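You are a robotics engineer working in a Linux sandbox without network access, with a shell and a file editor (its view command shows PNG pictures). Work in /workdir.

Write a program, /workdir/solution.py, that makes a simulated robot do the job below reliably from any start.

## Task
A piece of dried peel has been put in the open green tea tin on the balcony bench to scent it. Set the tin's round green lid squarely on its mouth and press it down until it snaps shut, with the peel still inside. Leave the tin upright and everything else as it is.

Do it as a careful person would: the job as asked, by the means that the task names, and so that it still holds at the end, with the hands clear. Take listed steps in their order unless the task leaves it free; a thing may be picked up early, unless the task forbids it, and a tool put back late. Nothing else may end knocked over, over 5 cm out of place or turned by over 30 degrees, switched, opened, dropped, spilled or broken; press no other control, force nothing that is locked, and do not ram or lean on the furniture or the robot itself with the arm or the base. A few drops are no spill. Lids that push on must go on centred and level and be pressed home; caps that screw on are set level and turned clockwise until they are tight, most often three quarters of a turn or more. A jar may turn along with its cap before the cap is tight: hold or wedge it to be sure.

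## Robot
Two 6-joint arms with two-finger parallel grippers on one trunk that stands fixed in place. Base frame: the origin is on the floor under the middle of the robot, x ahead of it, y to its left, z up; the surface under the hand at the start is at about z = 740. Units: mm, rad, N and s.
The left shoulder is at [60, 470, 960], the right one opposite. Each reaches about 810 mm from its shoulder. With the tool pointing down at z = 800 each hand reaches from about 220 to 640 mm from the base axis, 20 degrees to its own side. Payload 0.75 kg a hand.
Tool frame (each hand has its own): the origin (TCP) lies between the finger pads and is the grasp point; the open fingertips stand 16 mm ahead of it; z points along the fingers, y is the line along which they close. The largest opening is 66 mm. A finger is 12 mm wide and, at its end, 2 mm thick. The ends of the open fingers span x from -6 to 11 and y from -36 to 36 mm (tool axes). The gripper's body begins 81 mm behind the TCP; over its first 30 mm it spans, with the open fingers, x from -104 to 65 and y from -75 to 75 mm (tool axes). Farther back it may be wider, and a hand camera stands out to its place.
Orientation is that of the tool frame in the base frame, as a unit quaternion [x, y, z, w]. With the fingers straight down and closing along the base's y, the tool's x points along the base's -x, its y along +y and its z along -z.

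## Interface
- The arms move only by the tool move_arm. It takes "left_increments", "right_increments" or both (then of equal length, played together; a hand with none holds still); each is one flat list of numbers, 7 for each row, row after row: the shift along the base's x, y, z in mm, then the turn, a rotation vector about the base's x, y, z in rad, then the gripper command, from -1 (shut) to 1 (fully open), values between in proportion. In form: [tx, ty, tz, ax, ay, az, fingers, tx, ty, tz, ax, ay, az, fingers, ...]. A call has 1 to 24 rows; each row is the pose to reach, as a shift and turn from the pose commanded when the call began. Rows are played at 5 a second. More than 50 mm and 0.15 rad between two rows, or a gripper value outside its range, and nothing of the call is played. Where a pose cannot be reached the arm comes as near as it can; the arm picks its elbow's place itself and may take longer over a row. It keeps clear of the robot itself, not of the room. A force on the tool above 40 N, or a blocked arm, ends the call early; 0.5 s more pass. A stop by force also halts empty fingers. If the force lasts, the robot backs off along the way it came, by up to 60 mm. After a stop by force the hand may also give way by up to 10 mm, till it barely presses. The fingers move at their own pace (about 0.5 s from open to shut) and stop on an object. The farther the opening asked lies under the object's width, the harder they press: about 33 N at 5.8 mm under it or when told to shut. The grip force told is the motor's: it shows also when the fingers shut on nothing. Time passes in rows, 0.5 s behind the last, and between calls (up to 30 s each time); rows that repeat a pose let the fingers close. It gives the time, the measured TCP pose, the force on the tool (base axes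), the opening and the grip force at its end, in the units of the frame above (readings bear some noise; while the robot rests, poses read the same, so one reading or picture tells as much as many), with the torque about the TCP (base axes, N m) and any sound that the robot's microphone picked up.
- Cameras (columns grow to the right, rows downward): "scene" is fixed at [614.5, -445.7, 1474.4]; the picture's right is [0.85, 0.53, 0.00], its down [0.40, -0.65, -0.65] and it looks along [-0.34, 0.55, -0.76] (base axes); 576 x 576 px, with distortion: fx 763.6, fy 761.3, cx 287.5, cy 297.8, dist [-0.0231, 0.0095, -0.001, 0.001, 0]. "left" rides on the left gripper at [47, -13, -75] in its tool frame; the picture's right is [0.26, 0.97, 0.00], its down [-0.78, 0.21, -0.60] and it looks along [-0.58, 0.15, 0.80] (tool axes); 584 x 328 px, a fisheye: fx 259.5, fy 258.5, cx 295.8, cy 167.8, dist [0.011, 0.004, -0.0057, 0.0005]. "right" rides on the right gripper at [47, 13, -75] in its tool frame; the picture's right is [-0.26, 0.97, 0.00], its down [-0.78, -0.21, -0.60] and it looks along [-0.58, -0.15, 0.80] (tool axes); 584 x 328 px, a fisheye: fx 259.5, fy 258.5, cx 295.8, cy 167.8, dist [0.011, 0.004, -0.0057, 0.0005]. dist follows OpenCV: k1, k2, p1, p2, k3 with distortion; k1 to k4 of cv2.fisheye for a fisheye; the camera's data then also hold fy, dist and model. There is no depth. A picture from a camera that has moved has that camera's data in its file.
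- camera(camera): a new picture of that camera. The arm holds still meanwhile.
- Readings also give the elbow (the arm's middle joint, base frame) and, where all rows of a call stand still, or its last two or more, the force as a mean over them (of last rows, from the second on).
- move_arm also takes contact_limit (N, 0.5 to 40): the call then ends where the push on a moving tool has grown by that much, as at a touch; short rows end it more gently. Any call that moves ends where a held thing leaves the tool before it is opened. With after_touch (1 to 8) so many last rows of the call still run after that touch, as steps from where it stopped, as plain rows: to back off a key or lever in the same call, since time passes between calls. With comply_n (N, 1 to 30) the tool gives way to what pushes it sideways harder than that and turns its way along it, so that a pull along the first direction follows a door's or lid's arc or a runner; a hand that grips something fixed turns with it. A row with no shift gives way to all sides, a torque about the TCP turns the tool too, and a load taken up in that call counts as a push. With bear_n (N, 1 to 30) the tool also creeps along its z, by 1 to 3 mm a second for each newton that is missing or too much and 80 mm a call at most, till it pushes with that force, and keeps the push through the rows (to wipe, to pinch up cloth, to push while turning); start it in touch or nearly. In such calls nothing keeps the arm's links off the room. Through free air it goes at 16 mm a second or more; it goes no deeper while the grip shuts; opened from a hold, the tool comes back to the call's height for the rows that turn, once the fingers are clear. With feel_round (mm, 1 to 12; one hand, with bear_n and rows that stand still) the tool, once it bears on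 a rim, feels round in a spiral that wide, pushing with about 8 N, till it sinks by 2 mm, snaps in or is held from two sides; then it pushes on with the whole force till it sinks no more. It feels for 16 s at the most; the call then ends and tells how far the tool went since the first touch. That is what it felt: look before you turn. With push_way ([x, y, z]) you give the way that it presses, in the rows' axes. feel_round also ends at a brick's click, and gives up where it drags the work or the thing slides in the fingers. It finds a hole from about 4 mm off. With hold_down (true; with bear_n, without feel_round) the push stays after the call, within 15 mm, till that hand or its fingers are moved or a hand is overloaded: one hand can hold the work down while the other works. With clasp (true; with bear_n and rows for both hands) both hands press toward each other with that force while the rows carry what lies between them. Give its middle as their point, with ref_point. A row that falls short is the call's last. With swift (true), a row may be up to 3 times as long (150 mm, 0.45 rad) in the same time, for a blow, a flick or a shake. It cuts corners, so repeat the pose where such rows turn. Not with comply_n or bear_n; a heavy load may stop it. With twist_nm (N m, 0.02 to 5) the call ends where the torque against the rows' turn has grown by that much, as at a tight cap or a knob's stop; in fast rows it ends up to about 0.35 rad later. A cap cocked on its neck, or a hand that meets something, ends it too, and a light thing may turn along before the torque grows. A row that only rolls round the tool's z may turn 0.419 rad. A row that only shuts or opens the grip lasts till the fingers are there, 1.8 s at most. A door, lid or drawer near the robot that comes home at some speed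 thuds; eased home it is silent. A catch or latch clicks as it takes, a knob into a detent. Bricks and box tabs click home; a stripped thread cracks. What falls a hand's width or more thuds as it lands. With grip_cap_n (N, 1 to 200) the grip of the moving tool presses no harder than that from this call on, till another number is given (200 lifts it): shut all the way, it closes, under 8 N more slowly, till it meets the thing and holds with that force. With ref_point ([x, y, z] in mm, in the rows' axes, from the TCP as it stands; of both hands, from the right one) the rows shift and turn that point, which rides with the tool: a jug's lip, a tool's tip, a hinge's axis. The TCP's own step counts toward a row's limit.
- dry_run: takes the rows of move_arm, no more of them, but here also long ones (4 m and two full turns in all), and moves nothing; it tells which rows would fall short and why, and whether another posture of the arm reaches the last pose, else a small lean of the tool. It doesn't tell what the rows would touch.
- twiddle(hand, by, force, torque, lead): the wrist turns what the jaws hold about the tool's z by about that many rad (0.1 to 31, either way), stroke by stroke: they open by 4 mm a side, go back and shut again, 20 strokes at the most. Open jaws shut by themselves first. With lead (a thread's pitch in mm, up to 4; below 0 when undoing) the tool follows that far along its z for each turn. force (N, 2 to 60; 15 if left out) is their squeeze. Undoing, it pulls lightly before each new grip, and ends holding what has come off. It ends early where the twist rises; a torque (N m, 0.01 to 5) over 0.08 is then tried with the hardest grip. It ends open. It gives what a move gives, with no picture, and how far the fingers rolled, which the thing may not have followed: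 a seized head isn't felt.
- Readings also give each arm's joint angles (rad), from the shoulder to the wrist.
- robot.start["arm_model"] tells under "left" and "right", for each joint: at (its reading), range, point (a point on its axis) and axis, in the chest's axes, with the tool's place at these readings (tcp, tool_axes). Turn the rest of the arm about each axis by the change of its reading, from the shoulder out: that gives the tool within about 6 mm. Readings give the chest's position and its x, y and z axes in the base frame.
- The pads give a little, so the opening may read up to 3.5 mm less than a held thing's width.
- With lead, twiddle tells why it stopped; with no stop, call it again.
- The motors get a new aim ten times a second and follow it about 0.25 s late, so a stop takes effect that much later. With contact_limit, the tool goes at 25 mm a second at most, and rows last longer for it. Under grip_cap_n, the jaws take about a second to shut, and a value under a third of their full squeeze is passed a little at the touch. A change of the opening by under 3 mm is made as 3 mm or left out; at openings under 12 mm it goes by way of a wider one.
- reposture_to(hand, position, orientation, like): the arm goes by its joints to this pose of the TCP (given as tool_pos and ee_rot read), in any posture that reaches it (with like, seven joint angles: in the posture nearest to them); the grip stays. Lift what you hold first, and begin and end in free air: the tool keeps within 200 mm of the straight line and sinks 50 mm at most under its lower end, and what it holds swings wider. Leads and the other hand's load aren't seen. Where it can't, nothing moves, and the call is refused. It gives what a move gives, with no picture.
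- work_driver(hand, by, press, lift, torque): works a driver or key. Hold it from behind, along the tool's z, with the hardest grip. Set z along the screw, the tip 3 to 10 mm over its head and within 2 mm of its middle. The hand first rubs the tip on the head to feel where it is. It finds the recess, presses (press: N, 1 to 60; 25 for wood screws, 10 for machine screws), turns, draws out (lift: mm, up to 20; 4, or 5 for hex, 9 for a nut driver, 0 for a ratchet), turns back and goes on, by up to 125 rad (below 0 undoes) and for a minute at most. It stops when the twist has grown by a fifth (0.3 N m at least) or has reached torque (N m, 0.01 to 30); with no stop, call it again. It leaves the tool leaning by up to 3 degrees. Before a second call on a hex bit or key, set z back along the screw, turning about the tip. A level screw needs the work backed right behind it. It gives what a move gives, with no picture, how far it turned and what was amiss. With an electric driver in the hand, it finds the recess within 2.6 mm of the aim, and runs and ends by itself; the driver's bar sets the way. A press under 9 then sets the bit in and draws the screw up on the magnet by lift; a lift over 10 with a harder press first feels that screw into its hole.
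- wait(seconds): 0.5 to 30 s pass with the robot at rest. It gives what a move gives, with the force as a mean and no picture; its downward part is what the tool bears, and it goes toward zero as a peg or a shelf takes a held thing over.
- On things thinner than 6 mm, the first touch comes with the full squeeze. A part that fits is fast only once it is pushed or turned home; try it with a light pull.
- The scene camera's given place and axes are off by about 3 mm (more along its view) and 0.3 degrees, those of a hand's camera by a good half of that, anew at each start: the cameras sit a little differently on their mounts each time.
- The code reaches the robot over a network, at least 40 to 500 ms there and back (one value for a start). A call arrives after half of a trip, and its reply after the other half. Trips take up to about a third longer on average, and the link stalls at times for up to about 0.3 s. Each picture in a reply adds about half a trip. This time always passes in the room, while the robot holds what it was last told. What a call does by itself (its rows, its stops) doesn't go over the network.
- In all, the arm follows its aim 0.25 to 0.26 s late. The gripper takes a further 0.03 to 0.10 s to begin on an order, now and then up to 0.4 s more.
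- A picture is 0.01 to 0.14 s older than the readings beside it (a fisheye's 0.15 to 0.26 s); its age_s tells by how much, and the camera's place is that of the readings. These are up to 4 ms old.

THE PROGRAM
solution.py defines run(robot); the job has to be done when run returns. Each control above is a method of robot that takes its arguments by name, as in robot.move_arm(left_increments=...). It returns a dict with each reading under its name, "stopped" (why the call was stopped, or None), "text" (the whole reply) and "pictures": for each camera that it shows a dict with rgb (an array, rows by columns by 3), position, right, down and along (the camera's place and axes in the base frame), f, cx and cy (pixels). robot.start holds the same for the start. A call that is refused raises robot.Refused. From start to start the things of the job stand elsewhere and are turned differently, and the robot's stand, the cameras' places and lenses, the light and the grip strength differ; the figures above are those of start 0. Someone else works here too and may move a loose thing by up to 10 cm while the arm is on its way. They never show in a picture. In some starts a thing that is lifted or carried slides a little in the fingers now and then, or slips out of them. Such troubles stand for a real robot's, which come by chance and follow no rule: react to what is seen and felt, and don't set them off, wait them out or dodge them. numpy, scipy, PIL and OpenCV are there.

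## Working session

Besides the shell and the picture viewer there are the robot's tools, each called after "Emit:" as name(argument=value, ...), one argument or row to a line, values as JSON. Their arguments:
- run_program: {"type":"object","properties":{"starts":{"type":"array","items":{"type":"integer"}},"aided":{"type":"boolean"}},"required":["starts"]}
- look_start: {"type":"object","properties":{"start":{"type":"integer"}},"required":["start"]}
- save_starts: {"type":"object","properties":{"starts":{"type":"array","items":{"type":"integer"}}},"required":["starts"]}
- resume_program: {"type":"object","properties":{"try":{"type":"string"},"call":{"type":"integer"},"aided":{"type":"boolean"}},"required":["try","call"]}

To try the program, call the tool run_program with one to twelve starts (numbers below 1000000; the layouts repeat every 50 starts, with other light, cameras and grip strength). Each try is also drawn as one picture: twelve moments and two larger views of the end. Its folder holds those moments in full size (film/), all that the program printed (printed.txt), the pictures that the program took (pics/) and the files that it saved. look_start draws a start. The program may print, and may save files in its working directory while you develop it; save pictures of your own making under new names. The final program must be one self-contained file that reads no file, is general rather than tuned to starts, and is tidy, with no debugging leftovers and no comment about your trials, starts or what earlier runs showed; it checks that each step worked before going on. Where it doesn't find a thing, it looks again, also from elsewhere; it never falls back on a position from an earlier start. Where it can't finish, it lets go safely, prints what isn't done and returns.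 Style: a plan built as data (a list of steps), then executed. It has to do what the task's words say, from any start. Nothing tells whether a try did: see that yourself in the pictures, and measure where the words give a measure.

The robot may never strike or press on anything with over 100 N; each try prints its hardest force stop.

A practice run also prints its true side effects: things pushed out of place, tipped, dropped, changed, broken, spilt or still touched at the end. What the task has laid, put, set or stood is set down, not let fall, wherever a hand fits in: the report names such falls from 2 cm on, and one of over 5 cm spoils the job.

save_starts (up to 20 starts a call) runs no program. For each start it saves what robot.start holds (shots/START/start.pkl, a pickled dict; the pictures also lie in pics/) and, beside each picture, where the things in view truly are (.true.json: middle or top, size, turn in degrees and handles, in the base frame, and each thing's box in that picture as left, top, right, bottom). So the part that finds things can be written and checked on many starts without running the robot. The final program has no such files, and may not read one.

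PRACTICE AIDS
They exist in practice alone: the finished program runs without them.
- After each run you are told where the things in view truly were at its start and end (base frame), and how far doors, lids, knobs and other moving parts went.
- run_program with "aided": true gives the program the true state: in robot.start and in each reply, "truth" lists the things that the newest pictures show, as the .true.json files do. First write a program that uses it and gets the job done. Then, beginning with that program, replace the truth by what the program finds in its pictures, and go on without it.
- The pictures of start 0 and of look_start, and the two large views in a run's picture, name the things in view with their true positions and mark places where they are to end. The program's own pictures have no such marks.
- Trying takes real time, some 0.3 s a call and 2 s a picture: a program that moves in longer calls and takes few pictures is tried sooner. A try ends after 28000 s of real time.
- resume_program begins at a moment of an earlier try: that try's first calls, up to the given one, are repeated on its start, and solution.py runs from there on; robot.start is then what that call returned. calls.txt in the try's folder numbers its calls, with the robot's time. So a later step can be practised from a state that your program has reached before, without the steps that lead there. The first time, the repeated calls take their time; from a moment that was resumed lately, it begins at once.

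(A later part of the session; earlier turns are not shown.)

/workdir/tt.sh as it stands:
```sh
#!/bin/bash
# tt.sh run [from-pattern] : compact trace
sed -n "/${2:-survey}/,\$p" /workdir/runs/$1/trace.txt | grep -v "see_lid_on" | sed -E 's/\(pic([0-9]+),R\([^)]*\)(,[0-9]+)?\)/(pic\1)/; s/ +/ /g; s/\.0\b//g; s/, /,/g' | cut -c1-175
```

Emit:
run_program(
  starts=[1,4,5,6,10,11,12,14],
  aided=true,
)

```text
start 1: the program ran to its end; ended at 117 s after 72 calls; force stops 0; side effects: none; picture: runs/018_start1/film.png
truly, at the start (base frame, mm): green tea tin middle [480.0, -35.0, 803.0], turned 90.0 degrees; dried peel middle [480.0, -35.0, 749.0], turned 90.0 degrees; lid middle [460.0, 80.0, 777.0], turned 90.0 degrees; clothes peg middle [300.0, -315.0, 745.0], turned 120.0 degrees; laundry soap middle [460.0, 80.0, 756.0], turned 90.0 degrees; clothes peg middle [554.0, -275.0, 749.0], turned 89.0 degrees; clothes peg middle [579.0, -280.0, 749.0], turned 90.0 degrees; clothes peg middle [554.0, -346.0, 749.0], turned 91.0 degrees; clothes peg middle [605.0, -282.0, 749.0], turned 91.0 degrees; clothes peg middle [580.0, -347.0, 749.0], turned 92.0 degrees; clothes peg middle [630.0, -276.0, 749.0], turned 90.0 degrees; peg basket middle [600.0, -345.0, 765.0], turned 90.0 degrees; iron heat dial middle [380.0, 395.0, 819.0], turned to 0.0 degrees (shut 0.0, open 270.0); clothes peg middle [605.0, -354.0, 749.0], turned 88.0 degrees; clothes peg middle [631.0, -347.0, 749.0], turned 92.0 degrees; iron middle [380.0, 380.0, 816.0], turned 90.0 degrees
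truly, at the end (base frame, mm): green tea tin middle [480.0, -35.0, 803.0], turned 90.0 degrees; lid middle [480.0, -35.0, 866.0], turned 79.0 degrees; laundry soap middle [456.0, 80.0, 756.0], turned 89.0 degrees; iron heat dial middle [380.0, 395.0, 819.0], turned to 0.0 degrees (shut 0.0, open 270.0); clothes peg middle [300.0, -315.0, 745.0], turned 120.0 degrees; clothes peg middle [554.0, -275.0, 749.0], turned 89.0 degrees; iron middle [380.0, 380.0, 816.0], turned 90.0 degrees; clothes peg middle [579.0, -280.0, 749.0], turned 90.0 degrees; clothes peg middle [605.0, -282.0, 749.0], turned 91.0 degrees; clothes peg middle [554.0, -346.0, 749.0], turned 91.0 degrees; clothes peg middle [630.0, -276.0, 749.0], turned 90.0 degrees; clothes peg middle [580.0, -347.0, 749.0], turned 92.0 degrees; peg basket middle [600.0, -345.0, 765.0], turned 90.0 degrees; spring onion pot middle [680.0, 220.0, 919.0], turned 90.0 degrees; clothes peg middle [605.0, -354.0, 749.0], turned 88.0 degrees; clothes peg middle [631.0, -347.0, 749.0], turned 92.0 degrees
truly, parts that move: iron heat dial turns from 0 (shut) to 270 (open) degrees: 0 at the start, 0 to 0 on the way, 0 at the end
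The lid is snapped shut on the tin.
END t=116 lid [480, -35, 866]/0 tin [480, -35, 803]/0 cpu 16 nudges 1 surveys 1

start 4: the program ran to its end; ended at 128 s after 76 calls; force stops 0; side effects: none; picture: runs/018_start4/film.png
truly, at the start (base frame, mm): green tea tin middle [480.0, -230.0, 803.0], turned 90.0 degrees; lid middle [460.0, 30.0, 777.0], turned 90.0 degrees; laundry soap middle [460.0, 30.0, 756.0], turned 90.0 degrees; dried peel middle [480.0, -230.0, 749.0], turned 90.0 degrees; iron heat dial middle [380.0, 345.0, 819.0], turned to 0.0 degrees (shut 0.0, open 270.0); iron middle [380.0, 330.0, 816.0], turned 90.0 degrees; clothes peg middle [300.0, -510.0, 745.0], turned 120.0 degrees; dry towel middle [540.0, -137.0, 1495.0], its own corners [[550.0, -257.0, 1360.0], [561.0, -20.0, 1368.0], [526.0, -22.0, 1358.0], [525.0, -257.0, 1364.0]], 8% lying open
truly, at the end (base frame, mm): green tea tin middle [480.0, -230.0, 803.0], turned 89.0 degrees; lid middle [480.0, -230.0, 866.0], turned 88.0 degrees; laundry soap middle [457.0, 29.0, 756.0], turned 91.0 degrees; clothes peg middle [300.0, -510.0, 745.0], turned 120.0 degrees; clothes peg middle [554.0, -470.0, 749.0], turned 89.0 degrees; mill water cup middle [410.0, -570.0, 783.0], turned 90.0 degrees; clothes peg middle [579.0, -475.0, 749.0], turned 90.0 degrees; soaked bean cup middle [300.0, -590.0, 783.0], turned 90.0 degrees; clothes peg middle [605.0, -477.0, 749.0], turned 91.0 degrees; clothes peg middle [554.0, -541.0, 749.0], turned 91.0 degrees; clothes peg middle [630.0, -471.0, 749.0], turned 90.0 degrees; clothes peg middle [580.0, -542.0, 749.0], turned 92.0 degrees; spring onion pot middle [680.0, 170.0, 919.0], turned 90.0 degrees; peg basket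 middle [600.0, -540.0, 765.0], turned 90.0 degrees; clothes peg middle [605.0, -549.0, 749.0], turned 88.0 degrees; clothes peg middle [631.0, -542.0, 749.0], turned 92.0 degrees
truly, parts that move: iron heat dial turns from 0 (shut) to 270 (open) degrees: 0 at the start, 0 to 0 on the way, 0 at the end
The lid is snapped shut on the tin.
END t=127 lid [480, -230, 866]/0 tin [480, -230, 803]/0 cpu 15 nudges 1 surveys 1

start 5: the program ran to its end; ended at 377 s after 211 calls; force stops 0; side effects: none; picture: runs/018_start5/film.png
truly, at the start (base frame, mm): green tea tin middle [530.0, -34.0, 803.0], turned 90.0 degrees; lid middle [510.0, 80.0, 777.0], turned 90.0 degrees; iron heat dial middle [430.0, 395.0, 819.0], turned to 0.0 degrees (shut 0.0, open 270.0); laundry soap middle [510.0, 80.0, 756.0], turned 90.0 degrees; dried peel middle [530.0, -34.0, 749.0], turned 90.0 degrees; clothes peg middle [350.0, -314.0, 745.0], turned 120.0 degrees; iron middle [430.0, 380.0, 816.0], turned 90.0 degrees; clothes peg middle [604.0, -274.0, 749.0], turned 89.0 degrees
truly, at the end (base frame, mm): green tea tin middle [530.0, -34.0, 803.0], turned 89.0 degrees; lid middle [534.0, -30.0, 870.0], turned 80.0 degrees; dried peel middle [530.0, -34.0, 749.0], turned 89.0 degrees; laundry soap middle [509.0, 80.0, 756.0], turned 90.0 degrees; iron heat dial middle [430.0, 395.0, 819.0], turned to 0.0 degrees (shut 0.0, open 270.0); iron middle [430.0, 380.0, 816.0], turned 90.0 degrees; clothes peg middle [604.0, -274.0, 749.0], turned 89.0 degrees; clothes peg middle [579.0, -288.0, 749.0], turned 89.0 degrees; clothes peg middle [629.0, -279.0, 749.0], turned 90.0 degrees; clothes peg middle [655.0, -281.0, 749.0], turned 91.0 degrees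; clothes peg middle [680.0, -275.0, 749.0], turned 90.0 degrees; spring onion pot middle [730.0, 220.0, 919.0], turned 90.0 degrees; clothes peg middle [350.0, -314.0, 745.0], turned 120.0 degrees; clothes peg middle [629.0, -347.0, 749.0], turned 92.0 degrees; peg basket middle [650.0, -344.0, 765.0], turned 90.0 degrees; clothes peg middle [655.0, -353.0, 749.0], turned 88.0 degrees
truly, parts that move: iron heat dial turns from 0 (shut) to 270 (open) degrees: 0 at the start, 0 to 0 on the way, 0 at the end
Setback: the right hand cannot reach [588.   6. 896.].
Setback: the right hand cannot reach [589.   3. 895.].
Setback: the right hand cannot reach [590.   2. 896.].
Setback: the right hand cannot reach [592.  -0. 896.].
Setback: the right hand cannot reach [591.   1. 896.].
Setback: the right hand cannot reach [588.   5. 896.].
Setback: the right hand cannot reach [590.   2. 895.].
Not done: centre the lid on the mouth; press the lid until it snaps; see that the lid sits square.
END t=377 lid [534, -30, 870]/7 tin [530, -34, 803]/0 cpu 157 nudges 8 surveys 7

start 6: the program ran to its end; ended at 113 s after 72 calls; force stops 0; side effects: none; picture: runs/018_start6/film.png
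truly, at the start (base frame, mm): green tea tin middle [480.0, -75.0, 803.0], turned 90.0 degrees; clothes peg middle [529.0, -329.0, 749.0], turned 89.0 degrees; lid middle [460.0, 30.0, 777.0], turned 90.0 degrees; clothes peg middle [554.0, -315.0, 749.0], turned 89.0 degrees; clothes peg middle [528.0, -397.0, 749.0], turned 90.0 degrees; clothes peg middle [579.0, -320.0, 749.0], turned 90.0 degrees; clothes peg middle [554.0, -386.0, 749.0], turned 91.0 degrees; laundry soap middle [460.0, 30.0, 756.0], turned 90.0 degrees; clothes peg middle [300.0, -355.0, 745.0], turned 120.0 degrees; clothes peg middle [605.0, -322.0, 749.0], turned 91.0 degrees; clothes peg middle [579.0, -388.0, 749.0], turned 92.0 degrees; peg basket middle [600.0, -385.0, 765.0], turned 90.0 degrees; clothes peg middle [630.0, -316.0, 749.0], turned 90.0 degrees; clothes peg middle [605.0, -394.0, 749.0], turned 88.0 degrees; clothes peg middle [631.0, -388.0, 749.0], turned 92.0 degrees; clothes peg middle [579.0, -459.0, 749.0], turned 91.0 degrees
truly, at the end (base frame, mm): green tea tin middle [480.0, -75.0, 803.0], turned 90.0 degrees; lid middle [480.0, -75.0, 866.0], turned 81.0 degrees; iron heat dial middle [380.0, 345.0, 819.0], turned to 0.0 degrees (shut 0.0, open 270.0); laundry soap middle [459.0, 30.0, 756.0], turned 90.0 degrees; iron middle [380.0, 330.0, 816.0], turned 90.0 degrees; clothes peg middle [300.0, -355.0, 745.0], turned 120.0 degrees; clothes peg middle [554.0, -315.0, 749.0], turned 89.0 degrees; clothes peg middle [579.0, -320.0, 749.0], turned 90.0 degrees; clothes peg middle [605.0, -322.0, 749.0], turned 91.0 degrees; clothes peg middle [554.0, -386.0, 749.0], turned 91.0 degrees; clothes peg middle [630.0, -316.0, 749.0], turned 90.0 degrees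; clothes peg middle [579.0, -388.0, 749.0], turned 92.0 degrees; spring onion pot middle [680.0, 170.0, 919.0], turned 90.0 degrees; peg basket middle [600.0, -385.0, 765.0], turned 90.0 degrees; clothes peg middle [605.0, -394.0, 749.0], turned 88.0 degrees; iron cord middle [609.0, 341.0, 772.0]
truly, parts that move: iron heat dial turns from 0 (shut) to 270 (open) degrees: 0 at the start, 0 to 0 on the way, 0 at the end
The lid is snapped shut on the tin.
END t=113 lid [480, -75, 866]/0 tin [480, -75, 803]/0 cpu 16 nudges 1 surveys 1

start 10: the program ran to its end; ended at 183 s after 88 calls; force stops 0; side effects: none; picture: runs/018_start10/film.png
truly, at the start (base frame, mm): green tea tin middle [530.0, -155.0, 803.0], turned 90.0 degrees; lid middle [510.0, 30.0, 777.0], turned 90.0 degrees; dried peel middle [530.0, -155.0, 749.0], turned 90.0 degrees; laundry soap middle [510.0, 30.0, 756.0], turned 90.0 degrees; clothes peg middle [350.0, -435.0, 745.0], turned 120.0 degrees; iron heat dial middle [430.0, 345.0, 819.0], turned to 0.0 degrees (shut 0.0, open 270.0); clothes peg middle [604.0, -395.0, 749.0], turned 89.0 degrees; iron middle [430.0, 330.0, 816.0], turned 90.0 degrees; clothes peg middle [629.0, -400.0, 749.0], turned 90.0 degrees; mill water cup middle [460.0, -570.0, 783.0], turned 90.0 degrees; soaked bean cup middle [350.0, -590.0, 783.0], turned 90.0 degrees
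truly, at the end (base frame, mm): green tea tin middle [529.0, -155.0, 803.0], turned 90.0 degrees; lid middle [529.0, -155.0, 866.0], turned 66.0 degrees; laundry soap middle [511.0, 30.0, 756.0], turned 91.0 degrees; clothes peg middle [350.0, -435.0, 745.0], turned 120.0 degrees; iron heat dial middle [430.0, 345.0, 819.0], turned to 0.0 degrees (shut 0.0, open 270.0); clothes peg middle [604.0, -395.0, 749.0], turned 89.0 degrees; clothes peg middle [629.0, -400.0, 749.0], turned 90.0 degrees; iron middle [430.0, 330.0, 816.0], turned 90.0 degrees; clothes peg middle [655.0, -402.0, 749.0], turned 91.0 degrees; clothes peg middle [604.0, -466.0, 749.0], turned 91.0 degrees; clothes peg middle [680.0, -396.0, 749.0], turned 90.0 degrees; spring onion pot middle [730.0, 170.0, 919.0], turned 90.0 degrees; clothes peg middle [629.0, -468.0, 749.0], turned 92.0 degrees; peg basket middle [650.0, -465.0, 765.0], turned 90.0 degrees; clothes peg middle [655.0, -474.0, 749.0], turned 88.0 degrees; clothes peg middle [681.0, -468.0, 749.0], turned 92.0 degrees
truly, parts that move: iron heat dial turns from 0 (shut) to 270 (open) degrees: 0 at the start, 0 to 0 on the way, 0 at the end
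The lid is snapped shut on the tin.
END t=183 lid [529, -155, 866]/0 tin [529, -155, 803]/0 cpu 16 nudges 2 surveys 1

start 11: the program ran to its end; ended at 141 s after 91 calls; force stops 0; side effects: none; picture: runs/018_start11/film.png
truly, at the start (base frame, mm): green tea tin middle [480.0, -196.0, 803.0], turned 90.0 degrees; lid middle [460.0, 30.0, 777.0], turned 90.0 degrees; laundry soap middle [460.0, 30.0, 756.0], turned 90.0 degrees; iron heat dial middle [380.0, 345.0, 819.0], turned to 0.0 degrees (shut 0.0, open 270.0); dried peel middle [480.0, -196.0, 749.0], turned 90.0 degrees; iron middle [380.0, 330.0, 816.0], turned 90.0 degrees; clothes peg middle [300.0, -476.0, 745.0], turned 120.0 degrees; spring onion pot middle [680.0, 170.0, 919.0], turned 90.0 degrees; mill water cup middle [410.0, -570.0, 783.0], turned 90.0 degrees; clothes peg middle [529.0, -450.0, 749.0], turned 89.0 degrees; clothes peg middle [554.0, -436.0, 749.0], turned 89.0 degrees; soaked bean cup middle [300.0, -590.0, 783.0], turned 90.0 degrees; clothes peg middle [579.0, -441.0, 749.0], turned 90.0 degrees; clothes peg middle [528.0, -518.0, 749.0], turned 90.0 degrees; clothes peg middle [554.0, -507.0, 749.0], turned 91.0 degrees; clothes peg middle [605.0, -443.0, 749.0], turned 91.0 degrees
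truly, at the end (base frame, mm): green tea tin middle [481.0, -195.0, 803.0], turned 89.0 degrees; lid middle [481.0, -195.0, 866.0], turned 82.0 degrees; laundry soap middle [458.0, 30.0, 756.0], turned 91.0 degrees; clothes peg middle [300.0, -476.0, 745.0], turned 120.0 degrees; clothes peg middle [529.0, -450.0, 749.0], turned 89.0 degrees; clothes peg middle [554.0, -436.0, 749.0], turned 89.0 degrees; clothes peg middle [579.0, -441.0, 749.0], turned 90.0 degrees; iron heat dial middle [380.0, 345.0, 819.0], turned to 0.0 degrees (shut 0.0, open 270.0); mill water cup middle [410.0, -570.0, 783.0], turned 90.0 degrees; clothes peg middle [605.0, -443.0, 749.0], turned 91.0 degrees; clothes peg middle [528.0, -518.0, 749.0], turned 90.0 degrees; clothes peg middle [554.0, -507.0, 749.0], turned 91.0 degrees; soaked bean cup middle [300.0, -590.0, 783.0], turned 90.0 degrees; clothes peg middle [630.0, -437.0, 749.0], turned 90.0 degrees; iron middle [380.0, 330.0, 816.0], turned 90.0 degrees; spring onion pot middle [680.0, 170.0, 919.0], turned 90.0 degrees
truly, parts that move: iron heat dial turns from 0 (shut) to 270 (open) degrees: 0 at the start, 0 to 0 on the way, 0 at the end
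The lid is snapped shut on the tin.
END t=141 lid [481, -195, 866]/0 tin [481, -195, 803]/0 cpu 15 nudges 2 surveys 1

start 12: the program ran to its end; ended at 166 s after 61 calls; force stops 0; side effects: none; picture: runs/018_start12/film.png
truly, at the start (base frame, mm): green tea tin middle [480.0, -137.0, 803.0], turned 90.0 degrees; lid middle [460.0, 80.0, 777.0], turned 90.0 degrees; clothes peg middle [300.0, -417.0, 745.0], turned 120.0 degrees; clothes peg middle [529.0, -391.0, 749.0], turned 89.0 degrees; clothes peg middle [554.0, -377.0, 749.0], turned 89.0 degrees; laundry soap middle [460.0, 80.0, 756.0], turned 90.0 degrees; clothes peg middle [579.0, -382.0, 749.0], turned 90.0 degrees; mill water cup middle [410.0, -520.0, 783.0], turned 90.0 degrees; clothes peg middle [528.0, -459.0, 749.0], turned 90.0 degrees; clothes peg middle [605.0, -384.0, 749.0], turned 91.0 degrees; clothes peg middle [554.0, -448.0, 749.0], turned 91.0 degrees; clothes peg middle [630.0, -378.0, 749.0], turned 90.0 degrees; soaked bean cup middle [300.0, -540.0, 783.0], turned 90.0 degrees; clothes peg middle [579.0, -450.0, 749.0], turned 92.0 degrees; iron heat dial middle [380.0, 395.0, 819.0], turned to 0.0 degrees (shut 0.0, open 270.0); peg basket middle [600.0, -447.0, 765.0], turned 90.0 degrees
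truly, at the end (base frame, mm): green tea tin middle [480.0, -137.0, 803.0], turned 90.0 degrees; lid middle [460.0, 80.0, 777.0], turned 90.0 degrees; laundry soap middle [460.0, 80.0, 756.0], turned 90.0 degrees; clothes peg middle [300.0, -417.0, 745.0], turned 120.0 degrees; iron heat dial middle [380.0, 395.0, 819.0], turned to 0.0 degrees (shut 0.0, open 270.0); soaked bean cup middle [300.0, -540.0, 783.0], turned 90.0 degrees; mill water cup middle [410.0, -520.0, 783.0], turned 90.0 degrees; iron middle [380.0, 380.0, 816.0], turned 90.0 degrees; clothes peg middle [554.0, -377.0, 749.0], turned 89.0 degrees; clothes peg middle [554.0, -448.0, 749.0], turned 91.0 degrees; rice bowl middle [280.0, -670.0, 768.0], turned -90.0 degrees; clothes peg middle [579.0, -382.0, 749.0], turned 90.0 degrees; spring onion pot middle [680.0, 220.0, 919.0], turned 90.0 degrees; clothes peg middle [579.0, -450.0, 749.0], turned 92.0 degrees; clothes peg middle [554.0, -519.0, 749.0], turned 89.0 degrees
truly, parts that move: iron heat dial turns from 0 (shut) to 270 (open) degrees: 0 at the start, 0 to 0 on the way, 0 at the end
Setback: the lid has been moved.
Setback: the lid has been moved.
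Setback: the lid has been moved.
Setback: the lid has been moved.
Setback: the lid has been moved.
Setback: the robot refused a call (it found no way there; nothing moved).
Setback: the lid has been moved.
Not done: lift the lid off the soap; lay the lid on the tin; bring the hands to the tin; centre the lid on the mouth; press the lid until it snaps; see that the lid sits square.
END t=166 lid [460, 80, 777]/0 tin [480, -137, 803]/0 cpu 52 nudges 0 surveys 7

start 14: the program ran to its end; ended at 139 s after 90 calls; force stops 0; side effects: none; picture: runs/018_start14/film.png
truly, at the start (base frame, mm): green tea tin middle [530.0, 7.0, 803.0], turned 90.0 degrees; clothes peg middle [350.0, -273.0, 745.0], turned 120.0 degrees; lid middle [510.0, 130.0, 777.0], turned 90.0 degrees; laundry soap middle [510.0, 130.0, 756.0], turned 90.0 degrees; iron heat dial middle [430.0, 445.0, 819.0], turned to 0.0 degrees (shut 0.0, open 270.0); clothes peg middle [604.0, -233.0, 749.0], turned 89.0 degrees; clothes peg middle [629.0, -238.0, 749.0], turned 90.0 degrees; clothes peg middle [604.0, -304.0, 749.0], turned 91.0 degrees; iron middle [430.0, 430.0, 816.0], turned 90.0 degrees; clothes peg middle [655.0, -240.0, 749.0], turned 91.0 degrees; clothes peg middle [630.0, -305.0, 749.0], turned 92.0 degrees; clothes peg middle [680.0, -234.0, 749.0], turned 90.0 degrees; peg basket middle [650.0, -303.0, 765.0], turned 90.0 degrees; clothes peg middle [655.0, -312.0, 749.0], turned 88.0 degrees; mill water cup middle [460.0, -470.0, 783.0], turned 90.0 degrees; clothes peg middle [681.0, -305.0, 749.0], turned 92.0 degrees
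truly, at the end (base frame, mm): green tea tin middle [529.0, 8.0, 803.0], turned 90.0 degrees; lid middle [529.0, 8.0, 866.0], turned 79.0 degrees; laundry soap middle [509.0, 130.0, 756.0], turned 90.0 degrees; clothes peg middle [350.0, -273.0, 745.0], turned 120.0 degrees; clothes peg middle [604.0, -233.0, 749.0], turned 89.0 degrees; clothes peg middle [629.0, -238.0, 749.0], turned 90.0 degrees; clothes peg middle [604.0, -304.0, 749.0], turned 91.0 degrees; clothes peg middle [655.0, -240.0, 749.0], turned 91.0 degrees; clothes peg middle [630.0, -305.0, 749.0], turned 92.0 degrees; iron heat dial middle [430.0, 445.0, 819.0], turned to 0.0 degrees (shut 0.0, open 270.0); spring onion pot middle [730.0, 270.0, 919.0], turned 90.0 degrees; soaked bean cup middle [350.0, -490.0, 783.0], turned 90.0 degrees; peg basket middle [650.0, -303.0, 765.0], turned 90.0 degrees; clothes peg middle [680.0, -234.0, 749.0], turned 90.0 degrees; clothes peg middle [604.0, -375.0, 749.0], turned 89.0 degrees; clothes peg middle [655.0, -312.0, 749.0], turned 88.0 degrees
truly, parts that move: iron heat dial turns from 0 (shut) to 270 (open) degrees: 0 at the start, 0 to 0 on the way, 0 at the end
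The lid is snapped shut on the tin.
END t=139 lid [529, 8, 866]/0 tin [529, 8, 803]/0 cpu 30 nudges 1 surveys 1
```

```bash
cd /workdir; ./tt.sh 018_start12 | head -9;  ./tt.sh 018_start12 | grep -B3 -A3 refused | head -12; for s in 1 4 5 6 10 11 14; do echo == $s; ./tt.sh 018_start$s "> lay" | grep "measure_seat\|nudge (\|let_go (\|snap" | sed 's/ t=[0-9]*//' | head -7; ./tt.sh 018_start$s "> lay" | grep bear | tail -1; done; grep -c . runs/018_start10/calls.txt; awk '{if (NR>1 && $2-p>6) print $0, $2-p; p=$2}' runs/018_start10/calls.txt
```

```text
> survey call None
 survey () on the soap t=3 lid [460,80,777]/0 tin [480,-137,803]/0
 R([ 503.6 -142.6 865.9] ax[-4. -0.5] s0.93 v0.98) R([431.3 91.8 756.8] ax[ 9.6 -3.4] s1.00 v1.00) Soap([1.5 0. ],92,0.88) [(array([ 1.7,-1.5,-0.3]),0.82),(array([ 0.1,-1.9,-2
> pinch call 4
 pinch_way () (left,-0.09) t=3 lid [460,80,777]/0 tin [480,-137,803]/0
 see_lid (pic8) R([464.3 46.2 778.8] ax[-2.7 0.7] s1.00 v0.54) t=21 lid [460,80,777]/0 tin [480,-137,803]/0
 X pinch () Setback('the lid has been moved') t=21 lid [460,80,777]/0 tin [480,-137,803]/0
PRINT Setback: the lid has been moved.
> withdraw call 8
> withdraw call 48
 withdraw () None t=137 lid [460,80,777]/0 tin [480,-137,803]/0
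> survey call 50
 X survey () Setback('the robot refused a call (it found no way there; nothing moved)') t=137 lid [460,80,777]/0 tin [480,-137,803]/0
PRINT Setback: the robot refused a call (it found no way there; nothing moved).
> withdraw call 50
 withdraw () None t=137 lid [460,80,777]/0 tin [480,-137,803]/0
> survey call 50
== 1
 let_go (left,[ 55.3 -14.8]) None lid [459,-29,869]/11 tin [480,-35,803]/0
 measure_seat () ([-20.8 5.6 2.4],[-10.8 1.6]) lid [459,-29,869]/11 tin [480,-35,803]/0
 nudge ([-20.8 5.6 2.4],[-10.8 1.6]) None lid [480,-35,867]/0 tin [480,-35,803]/0
 measure_seat () ([ 0.6 -0.2 0.4],[ 0.3 -0.2]) lid [480,-35,867]/0 tin [480,-35,803]/0
 !! 66 None snap
 measure_seat () ([ 0. -0.3 -0.7],[ 0.1 -0.4]) lid [480,-35,866]/0 tin [480,-35,803]/0
PRINT The lid is snapped shut on the tin.
 bear -32 [480.5 -42. 888.4] [-10.7 -11.4 22.4] t=107 lid [479,-36,867]/1 tin [479,-36,804]/1
== 4
 let_go (right,[57.1 5. ]) None lid [457,-228,869]/11 tin [480,-229,803]/0
 measure_seat () ([-22.5 2.7 2.8],[-10.5 0.1]) lid [457,-228,869]/11 tin [480,-229,803]/0
 nudge ([-22.5 2.7 2.8],[-10.5 0.1]) None lid [481,-229,867]/0 tin [480,-229,803]/0
 measure_seat () ([0.5 0. 0.8],[ 0.3 -0.5]) lid [481,-229,867]/0 tin [480,-229,803]/0
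 !! 70 None snap
 measure_seat () ([-0.2 0.3 -0.4],[-0.2 -1. ]) lid [480,-230,866]/0 tin [480,-230,803]/0
PRINT The lid is snapped shut on the tin.
 bear -32 [ 477.5 -226.6 889.9] [-2.8 -1.1 28.1] t=118 lid [479,-230,866]/0 tin [480,-230,804]/0
== 5
 let_go (left,[ 53.8 -19.6]) None lid [517,-29,870]/10 tin [530,-34,803]/0
 measure_seat () ([-13. 3.9 3.2],[-8.9 1.8]) lid [517,-29,870]/10 tin [530,-34,803]/0
 nudge ([-13. 3.9 3.2],[-8.9 1.8]) None lid [534,-30,870]/7 tin [530,-34,803]/0
 measure_seat () ([3. 3.5 2.9],[4.6 2.9]) lid [534,-30,870]/7 tin [530,-34,803]/0
 X nudge ([3. 3.5 2.9],[4.6 2.9]) Setback('the right hand cannot reach [588. 6. 896.]') lid [534,-30,870]/7 tin [530,-34,803]/0
 measure_seat () ([3.4 2.8 2.9],[4.6 3.4]) lid [534,-30,870]/7 tin [530,-34,803]/0
 X nudge ([3.4 2.8 2.9],[4.6 3.4]) Setback('the right hand cannot reach [589. 3. 895.]') lid [534,-30,870]/7 tin [530,-34,803]/0
== 6
 let_go (right,[57.1 5. ]) None lid [463,-74,870]/10 tin [480,-75,803]/0
 measure_seat () ([-16.6 0.8 3.3],[-10.3 -0.3]) lid [463,-74,870]/10 tin [480,-75,803]/0
 nudge ([-16.6 0.8 3.3],[-10.3 -0.3]) None lid [480,-75,867]/0 tin [480,-75,803]/0
 measure_seat () ([-0.4 -0.2 1.1],[-0.2 -0.6]) lid [480,-75,867]/0 tin [480,-75,803]/0
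 !! 66 None snap
 measure_seat () ([-0.4 -0.3 0.1],[-0.4 -0.9]) lid [480,-75,866]/0 tin [480,-75,803]/0
PRINT The lid is snapped shut on the tin.
 bear -28 [479.5 -73.8 886.9] [-6.5 -7.6 20.3] t=104 lid [479,-75,866]/0 tin [479,-75,804]/0
== 10
 let_go (right,[57.1 5. ]) None lid [512,-155,870]/10 tin [530,-155,803]/0
 measure_seat () ([-17.1 -1. 3. ],[-9.8 -0.8]) lid [512,-155,870]/10 tin [530,-155,803]/0
 nudge ([-17.1 -1. 3. ],[-9.8 -0.8]) None lid [537,-160,870]/8 tin [530,-155,803]/0
 measure_seat () ([ 6.4 -4. 3.2],[ 6.9 -3.8]) lid [537,-160,870]/8 tin [530,-155,803]/0
 nudge ([ 6.4 -4. 3.2],[ 6.9 -3.8]) None lid [530,-155,867]/0 tin [530,-155,803]/0
 measure_seat () ([-0.4 0. 0.8],[ 0.4 -0.4]) lid [530,-155,867]/0 tin [530,-155,803]/0
 !! 82 None snap
 bear -28 [ 526.6 -150. 889.6] [-10.6 -7.9 20.7] t=171 lid [527,-156,867]/1 tin [528,-155,804]/1
== 11
 let_go (right,[57.1 5. ]) None lid [460,-198,869]/11 tin [480,-196,803]/0
 measure_seat () ([-19.6 -1.4 2.4],[-10.3 -1.5]) lid [460,-198,869]/11 tin [480,-196,803]/0
 nudge ([-19.6 -1.4 2.4],[-10.3 -1.5]) None lid [483,-195,870]/4 tin [481,-195,803]/0
 measure_seat () ([2. 0.1 3.1],[ 5. -0.5]) lid [483,-195,870]/4 tin [481,-195,803]/0
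 nudge ([2. 0.1 3.1],[ 5. -0.5]) None lid [481,-195,867]/0 tin [481,-195,803]/0
 measure_seat () ([-0.1 0.1 0.7],[ 0.5 -0.3]) lid [481,-195,867]/0 tin [481,-195,803]/0
 !! 85 None snap
 bear -24 [ 479. -197.3 887.9] [-8.5 -5.6 16.4] t=133 lid [480,-196,867]/1 tin [480,-196,804]/1
== 14
 let_go (left,[56.4 -9.9]) None lid [505,10,869]/12 tin [530,7,803]/0
 measure_seat () ([-23.8 2.9 0.7],[-11.9 1.2]) lid [505,10,869]/12 tin [530,7,803]/0
 nudge ([-23.8 2.9 0.7],[-11.9 1.2]) None lid [530,7,867]/0 tin [530,7,803]/0
 measure_seat () ([ 0. -0.5 0.2],[ 0.4 -0.3]) lid [530,7,867]/0 tin [530,7,803]/0
 !! 84 None snap
 measure_seat () ([-0.2 -0.1 -0.5],[ 0.1 -0.4]) lid [529,8,866]/0 tin [529,8,803]/0
PRINT The lid is snapped shut on the tin.
 bear -28 [525.8 13. 886. ] [ 1.4 -2.1 23.8] t=130 lid [529,8,866]/0 tin [529,8,804]/0
88
5 13.1 s reposture_to 8.3
```

```bash
cd /workdir && cat mk.sh && wc -l src/*.py && cat src/a_base.py src/c_arm.py
```

```text
#!/bin/bash
cd /workdir; if [ "$1" = final ]; then cat src/[a-y]_*.py > solution.py; else cat src/[a-z]_*.py > solution.py; fi; python -m py_compile solution.py && wc -l solution.py
  118 src/a_base.py
  306 src/b_vision.py
  179 src/c_arm.py
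  400 src/d_job.py
   63 src/z_dev.py
 1066 total
"""Set the round lid on the open tea tin and press it home.

The lid is wider than the jaws, so it is pinched where it overhangs what it lies on. It is laid on the mouth
a little off centre, which lets the lower finger leave outside the tin, then nudged into its seat and pressed.
All close work is aimed from the working hand's own camera, since the arms' readings are off by centimetres.
Lengths are in mm, angles in rad and forces in N.
"""
from contextlib import suppress
from dataclasses import dataclass

import cv2
import numpy as np
from scipy.spatial.transform import Rotation

UP = np.array([0.0, 0.0, 1.0])
DEG = np.pi / 180
BENCH_Z = 740.0
LID_RADIUS, LID_HEIGHT = 43.0, 9.6
TIN_RADIUS, TIN_HEIGHT = 39.1, 127.0
TIN_BANDS = (10.5, 28.2, 115.6)         # below the rim: brown to cream, cream to label, label to cream
SOAP_SIZE = np.array([100.0, 55.0, 32.0])
TIP_Z = 16.5                            # the fingertips along the tool's z
WIDE_OPEN = 66.0


class Setback(Exception):
    """A step did not have the effect that it should have had."""


# ---------------------------------------------------------------------------------------------- geometry

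def norm(v):
    return float(np.linalg.norm(v))


def unit(v):
    return v / np.maximum(np.linalg.norm(v, axis=-1, keepdims=True), 1e-9)


def flat(v):
    return v * [1.0, 1.0, 0.0]


def at_height(point, z):
    return np.array([point[0], point[1], z])


def heading(yaw):
    return np.array([np.cos(yaw), np.sin(yaw), 0.0])


def bearing(v):
    return float(np.arctan2(v[1], v[0]))


def turn(vector):
    return Rotation.from_rotvec(vector).as_matrix()


def turn_between(first, second):
    return Rotation.from_matrix(second @ first.T).as_rotvec()


def about_z(angle):
    c, s = np.cos(angle), np.sin(angle)
    return np.array([[c, -s, 0.0], [s, c, 0.0], [0.0, 0.0, 1.0]])


def about_y(angle):
    c, s = np.cos(angle), np.sin(angle)
    return np.array([[c, 0.0, s], [0.0, 1.0, 0.0], [-s, 0.0, c]])


def attitude(yaw, pitch, roll=0.0):
    """Tool axes for fingers that point along yaw, pitch below the level."""
    return about_z(yaw) @ about_y(np.pi / 2 + pitch) @ about_z(roll)


def across(axis):
    u = unit(np.cross(axis, [0.0, 1.0, 0.0] if abs(axis[1]) < 0.9 else [1.0, 0.0, 0.0]))
    return u, np.cross(axis, u)


def ring(axis, count):
    u, v = across(axis)
    angles = np.linspace(0, 2 * np.pi, count, endpoint=False)[:, None]
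    return np.cos(angles) * u + np.sin(angles) * v


@dataclass
class Round:
    """A round thing as one camera sees it: the lid by its middle, the tin by the middle of its mouth."""
    centre: np.ndarray
    axis: np.ndarray
    score: float = 0.0                  # the share of the outline in view that the picture bears out
    shown: float = 0.0                  # the share of the outline that is in view
    spread: np.ndarray = None           # covariance of centre and axis

    @property
    def merit(self):
        return self.score * np.sqrt(self.shown)

    @property
    def frame(self):
        """The least turn that takes the base's vertical to the axis."""
        lean = np.cross(UP, self.axis)
        return turn(unit(lean) * np.arctan2(norm(lean), self.axis[2]))

    @property
    def lean(self):
        return float(np.arccos(np.clip(self.axis[2], -1, 1)))

    def place(self, offset):
        return self.centre + self.frame @ offset

    def local(self, point):
        return (point - self.centre) @ self.frame


# -------------------------------------------------------------------------------------------------- arms

UPPER_ARM, FOREARM, HAND, ELBOW_CRANK = 305.9, 300.0, 200.0, 0.1974
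JOINT_LOW = np.array([-3.054, -1.815, 0.035, -3.054, -1.833, -3.054])
JOINT_HIGH = np.array([3.054, 1.222, 3.107, 3.054, 2.199, 3.054])
STIFFNESS = np.array([43.0, 265.0, 227.0, 10.4, 55.0, 10.4]) * 1e3       # N mm / rad
LEAST_STEP = np.array([1.0, 1.0, 1.5, 6.0, 3.0, 8.0]) * 1e-3             # smaller joint motions are left out


class Arm:
    """One arm. Its soft joints sag and stick, so each aim leads the wanted pose by the sag and the friction."""

    def __init__(self, robot, side):
        self.robot, self.side, self.sign = robot, side, -1 if side == "left" else 1
        self.shoulder = np.array([60.0, -470.0 * self.sign, 960.0])
        self.camera_shift, self.camera_score = np.zeros(3), 0.0
        self.learned = np.zeros((2, 6))         # extra lead of each joint, going down and going up in angle
        self.heard = ""
        self.read(robot.start)
        self.aim, self.grip = (self.p, self.R), WIDE_OPEN

    def read(self, reply):
        self.p = np.array(reply[f"{self.side}_tool_pos"], float)
        self.R = Rotation.from_quat(reply[f"{self.side}_ee_rot"]).as_matrix()
        self.gap = reply[f"{self.side}_finger_gap"]
        self.force = np.array(reply[f"{self.side}_contact_force"], float)
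        self.q = np.delete(reply[f"{self.side}_joint angles"], 2)

    def call(self, control, **arguments):
        try:
            reply = getattr(self.robot, control)(**arguments)
        except self.robot.Refused as refusal:
            raise Setback(f"the robot refused a call ({refusal})") from refusal
        self.heard += f" {reply.get('heard') or ''}"
        return reply

    def chain(self, q):
        """Elbow, wrist, TCP and tool axes at these joint angles."""
        waist = about_z(self.sign * q[0])
        elbow = self.shoulder + UPPER_ARM * (waist @ about_y(q[1] + ELBOW_CRANK))[:, 2]
        forearm = waist @ about_y(q[1] + q[2])
        wrist = elbow + FOREARM * forearm[:, 2]
        tool = forearm @ about_z(self.sign * q[3]) @ about_y(q[4]) @ about_z(self.sign * q[5])
        return elbow, wrist, wrist + HAND * tool[:, 2], tool

    def postures(self, p, R):
        """The joint angles that give this pose, with the wrist bent one way and the other."""
        reach = p - HAND * R[:, 2] - self.shoulder
        length = norm(reach)
        if not 60 < length < UPPER_ARM + FOREARM:
            return []
        middle = np.arctan2(norm(flat(reach)), reach[2])
        upper = middle - np.arccos((UPPER_ARM ** 2 + length ** 2 - FOREARM ** 2) / (2 * UPPER_ARM * length))
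        fore = middle + np.arccos((FOREARM ** 2 + length ** 2 - UPPER_ARM ** 2) / (2 * FOREARM * length))
        rest = (about_z(bearing(reach)) @ about_y(fore)).T @ R
        return [np.array([self.sign * bearing(reach), upper - ELBOW_CRANK, fore - upper + ELBOW_CRANK,
                          self.sign * np.arctan2(k * rest[1, 2], k * rest[0, 2]),
                          k * np.arccos(np.clip(rest[2, 2], -1, 1)),
                          self.sign * np.arctan2(k * rest[2, 1], -k * rest[2, 0])]) for k in (1, -1)]

    def nearest(self, p, R, q):
        options = self.postures(p, R)
        if not options:
            raise Setback(f"the {self.side} hand cannot reach {np.round(p)}")
        return min(options, key=lambda other: np.abs(other - q).sum())

    @staticmethod
    def strain(q):
        """Zero for an easy posture; it grows near the joints' limits and with a straight elbow or wrist."""
        room = np.minimum(q - JOINT_LOW, JOINT_HIGH - q)
        if room.min() < 0.06 or q[2] < 0.55:
            return np.inf
        tight = np.r_[(0.3 - room) / 0.15, (1.15 - q[2]) / 0.35, (0.4 - abs(q[4])) / 0.25]
        return float(np.sum(np.maximum(tight, 0) ** 2) + 0.05 * (q[3] ** 2 + q[5] ** 2))

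    def ease(self, p, R, bend=0):
        """The least strain at this pose; with bend, only with the wrist bent that way."""
        return min((self.strain(q) for q in self.postures(p, R) if q[4] * bend >= 0), default=np.inf)

    def lead(self, q, way):
        """What the aim must lie beyond the joints q to keep each moving the given way (-1, 1) or at rest (0)."""
        load = 2.28e-5 * np.dot([0.7, 1, 1], [norm(flat(point - self.shoulder)) for point in self.chain(q)[:3]])
        sag = np.array([0, -load, -0.0045, 0, -0.003 * np.cos(q[3]), 0])
        friction = np.array([0.002, 0.75 * load, 0.007, 0.003, 0.004, 0.003])
        return sag + way * friction + (self.learned[0] * (1 - way) + self.learned[1] * (1 + way)) / 2

    def send(self, aims, grips):
        """Play aims given as joint angles. Returns why the arm stopped early, or None."""
        poses, last = [], self.aim
        for q, grip in zip(aims, grips):
            p, R = self.chain(q)[2:]
            swing = turn_between(last[1], R)
            count = int(max(norm(p - last[0]) / 45, norm(swing) / 0.13)) + 1
            poses += [(last[0] + (p - last[0]) * k / count, turn(swing * k / count) @ last[1], grip)
                      for k in range(1, count + 1)]
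            last = p, R
        for first in range(0, len(poses), 24):
            chunk = poses[first:first + 24]
            rows = [[*(p - self.aim[0]), *turn_between(self.aim[1], R), 2 * grip / WIDE_OPEN - 1] for p, R, grip in chunk]
            reply = self.call("move_arm", **{f"{self.side}_increments": np.ravel(rows).tolist()})
            self.read(reply)
            self.aim, self.grip = chunk[-1][:2], chunk[-1][2]
            if reply["stopped"]:
                self.aim = self.p, self.R
                return reply["stopped"]
        return None

    def follow(self, poses, grips=None, free=True):
        """Move through the poses, one a row. Only moves in free air teach the lead."""
        path = [self.nearest(self.p, self.R, self.q)]
        for p, R in poses:
            path.append(self.nearest(p, R, path[-1]))
        path = np.array(path)
        steps = np.diff(path, axis=0)
        if np.abs(steps).max() > 1.2 or (path < JOINT_LOW).any() or (path > JOINT_HIGH).any():
            raise Setback(f"the {self.side} arm's joints do not allow this move")
        moving = np.ptp(path, axis=0) > LEAST_STEP
        ways = np.sign(steps) * moving
        grips = [self.grip] * len(poses) if grips is None else list(grips)
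        aims = [q + self.lead(q, way) for q, way in zip([*path, path[-1]], [ways[0], *ways, ways[-1]])]
        stopped = self.send(aims, [self.grip, *grips, grips[-1]])
        if stopped:
            raise Setback(stopped)
        if free:
            missed = (path[-1] - self.nearest(self.p, self.R, self.q)) * moving * (ways[0] == ways[-1])
            side, joints = (ways[-1] > 0).astype(int), np.arange(6)
            self.learned[side, joints] = np.clip(self.learned[side, joints] + 0.5 * missed, -0.012, 0.012)

    def glide(self, p, R=None, grip=None, pace=25.0, free=True):
        """A straight move at pace mm a row."""
        R = self.R if R is None else R
        swing = turn_between(self.R, R)
        count = int(max(norm(p - self.p) / pace, norm(swing) / min(0.012 * pace, 0.11))) + 1
        poses = [(self.p + (p - self.p) * k / count, turn(swing * k / count) @ self.R) for k in range(1, count + 1)]
        self.follow(poses, None if grip is None else [grip] * count, free)

    def settle(self, p, R=None, grip=None, pace=15.0, within=1.3):
        """A straight move, and small further ones until the reading is there."""
        R = self.R if R is None else R
        for _ in range(4):
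            self.glide(p, R, grip, pace)
            if norm(p - self.p) < within:
                break

    def set_grip(self, *grips):
        self.follow([(self.p, self.R)] * len(grips), grips, free=False)

    def bear(self, p, R, force):
        """Push at pose p, R with this force by winding up each joint as far as its share of the load asks."""
        q = self.nearest(p, R, self.q)
        levers = np.array([self.chain(q + 1e-4 * e)[2] - self.chain(q)[2] for e in np.eye(6)]) / 1e-4
        aim = q + self.lead(q, np.zeros(6)) + levers @ force / STIFFNESS
        return self.send([aim] * 3, [self.grip] * 3)

    def swing_to(self, p, R):
        """A long move by the joints, in free air, to the easiest posture for the pose."""
        q = min(self.postures(p, R), key=self.strain, default=None)
        if q is None:
            raise Setback(f"the {self.side} hand cannot reach {np.round(p)}")
        aim = self.chain(q + self.lead(q, np.sign(q - self.q)))[2:]
        reply = self.call("reposture_to", hand=self.side, position=aim[0].tolist(), like=np.insert(q, 2, 0).tolist(),
                          orientation=Rotation.from_matrix(aim[1]).as_quat().tolist())
        self.read(reply)
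        self.aim = (self.p, self.R) if reply["stopped"] else aim
        if reply["stopped"]:
            raise Setback(reply["stopped"])

    def look(self):
        """A new picture. The open fingers in it show where the camera truly sits on the hand."""
        data = self.call("camera", camera=self.side)["pictures"][self.side]
        picture = Picture(data, self)
        if self.gap > WIDE_OPEN - 1 and self.camera_score < 0.95:
            hand = track(picture, finger_outline, Round(self.p, UP), doubt=8.0, free=(3.0, 1e-4))
            if hand.score > max(self.camera_score, 0.75):
                self.camera_shift, self.camera_score = self.camera_shift - (hand.centre - self.p) @ self.R, hand.score
                picture = Picture(data, self)
        return picture
```

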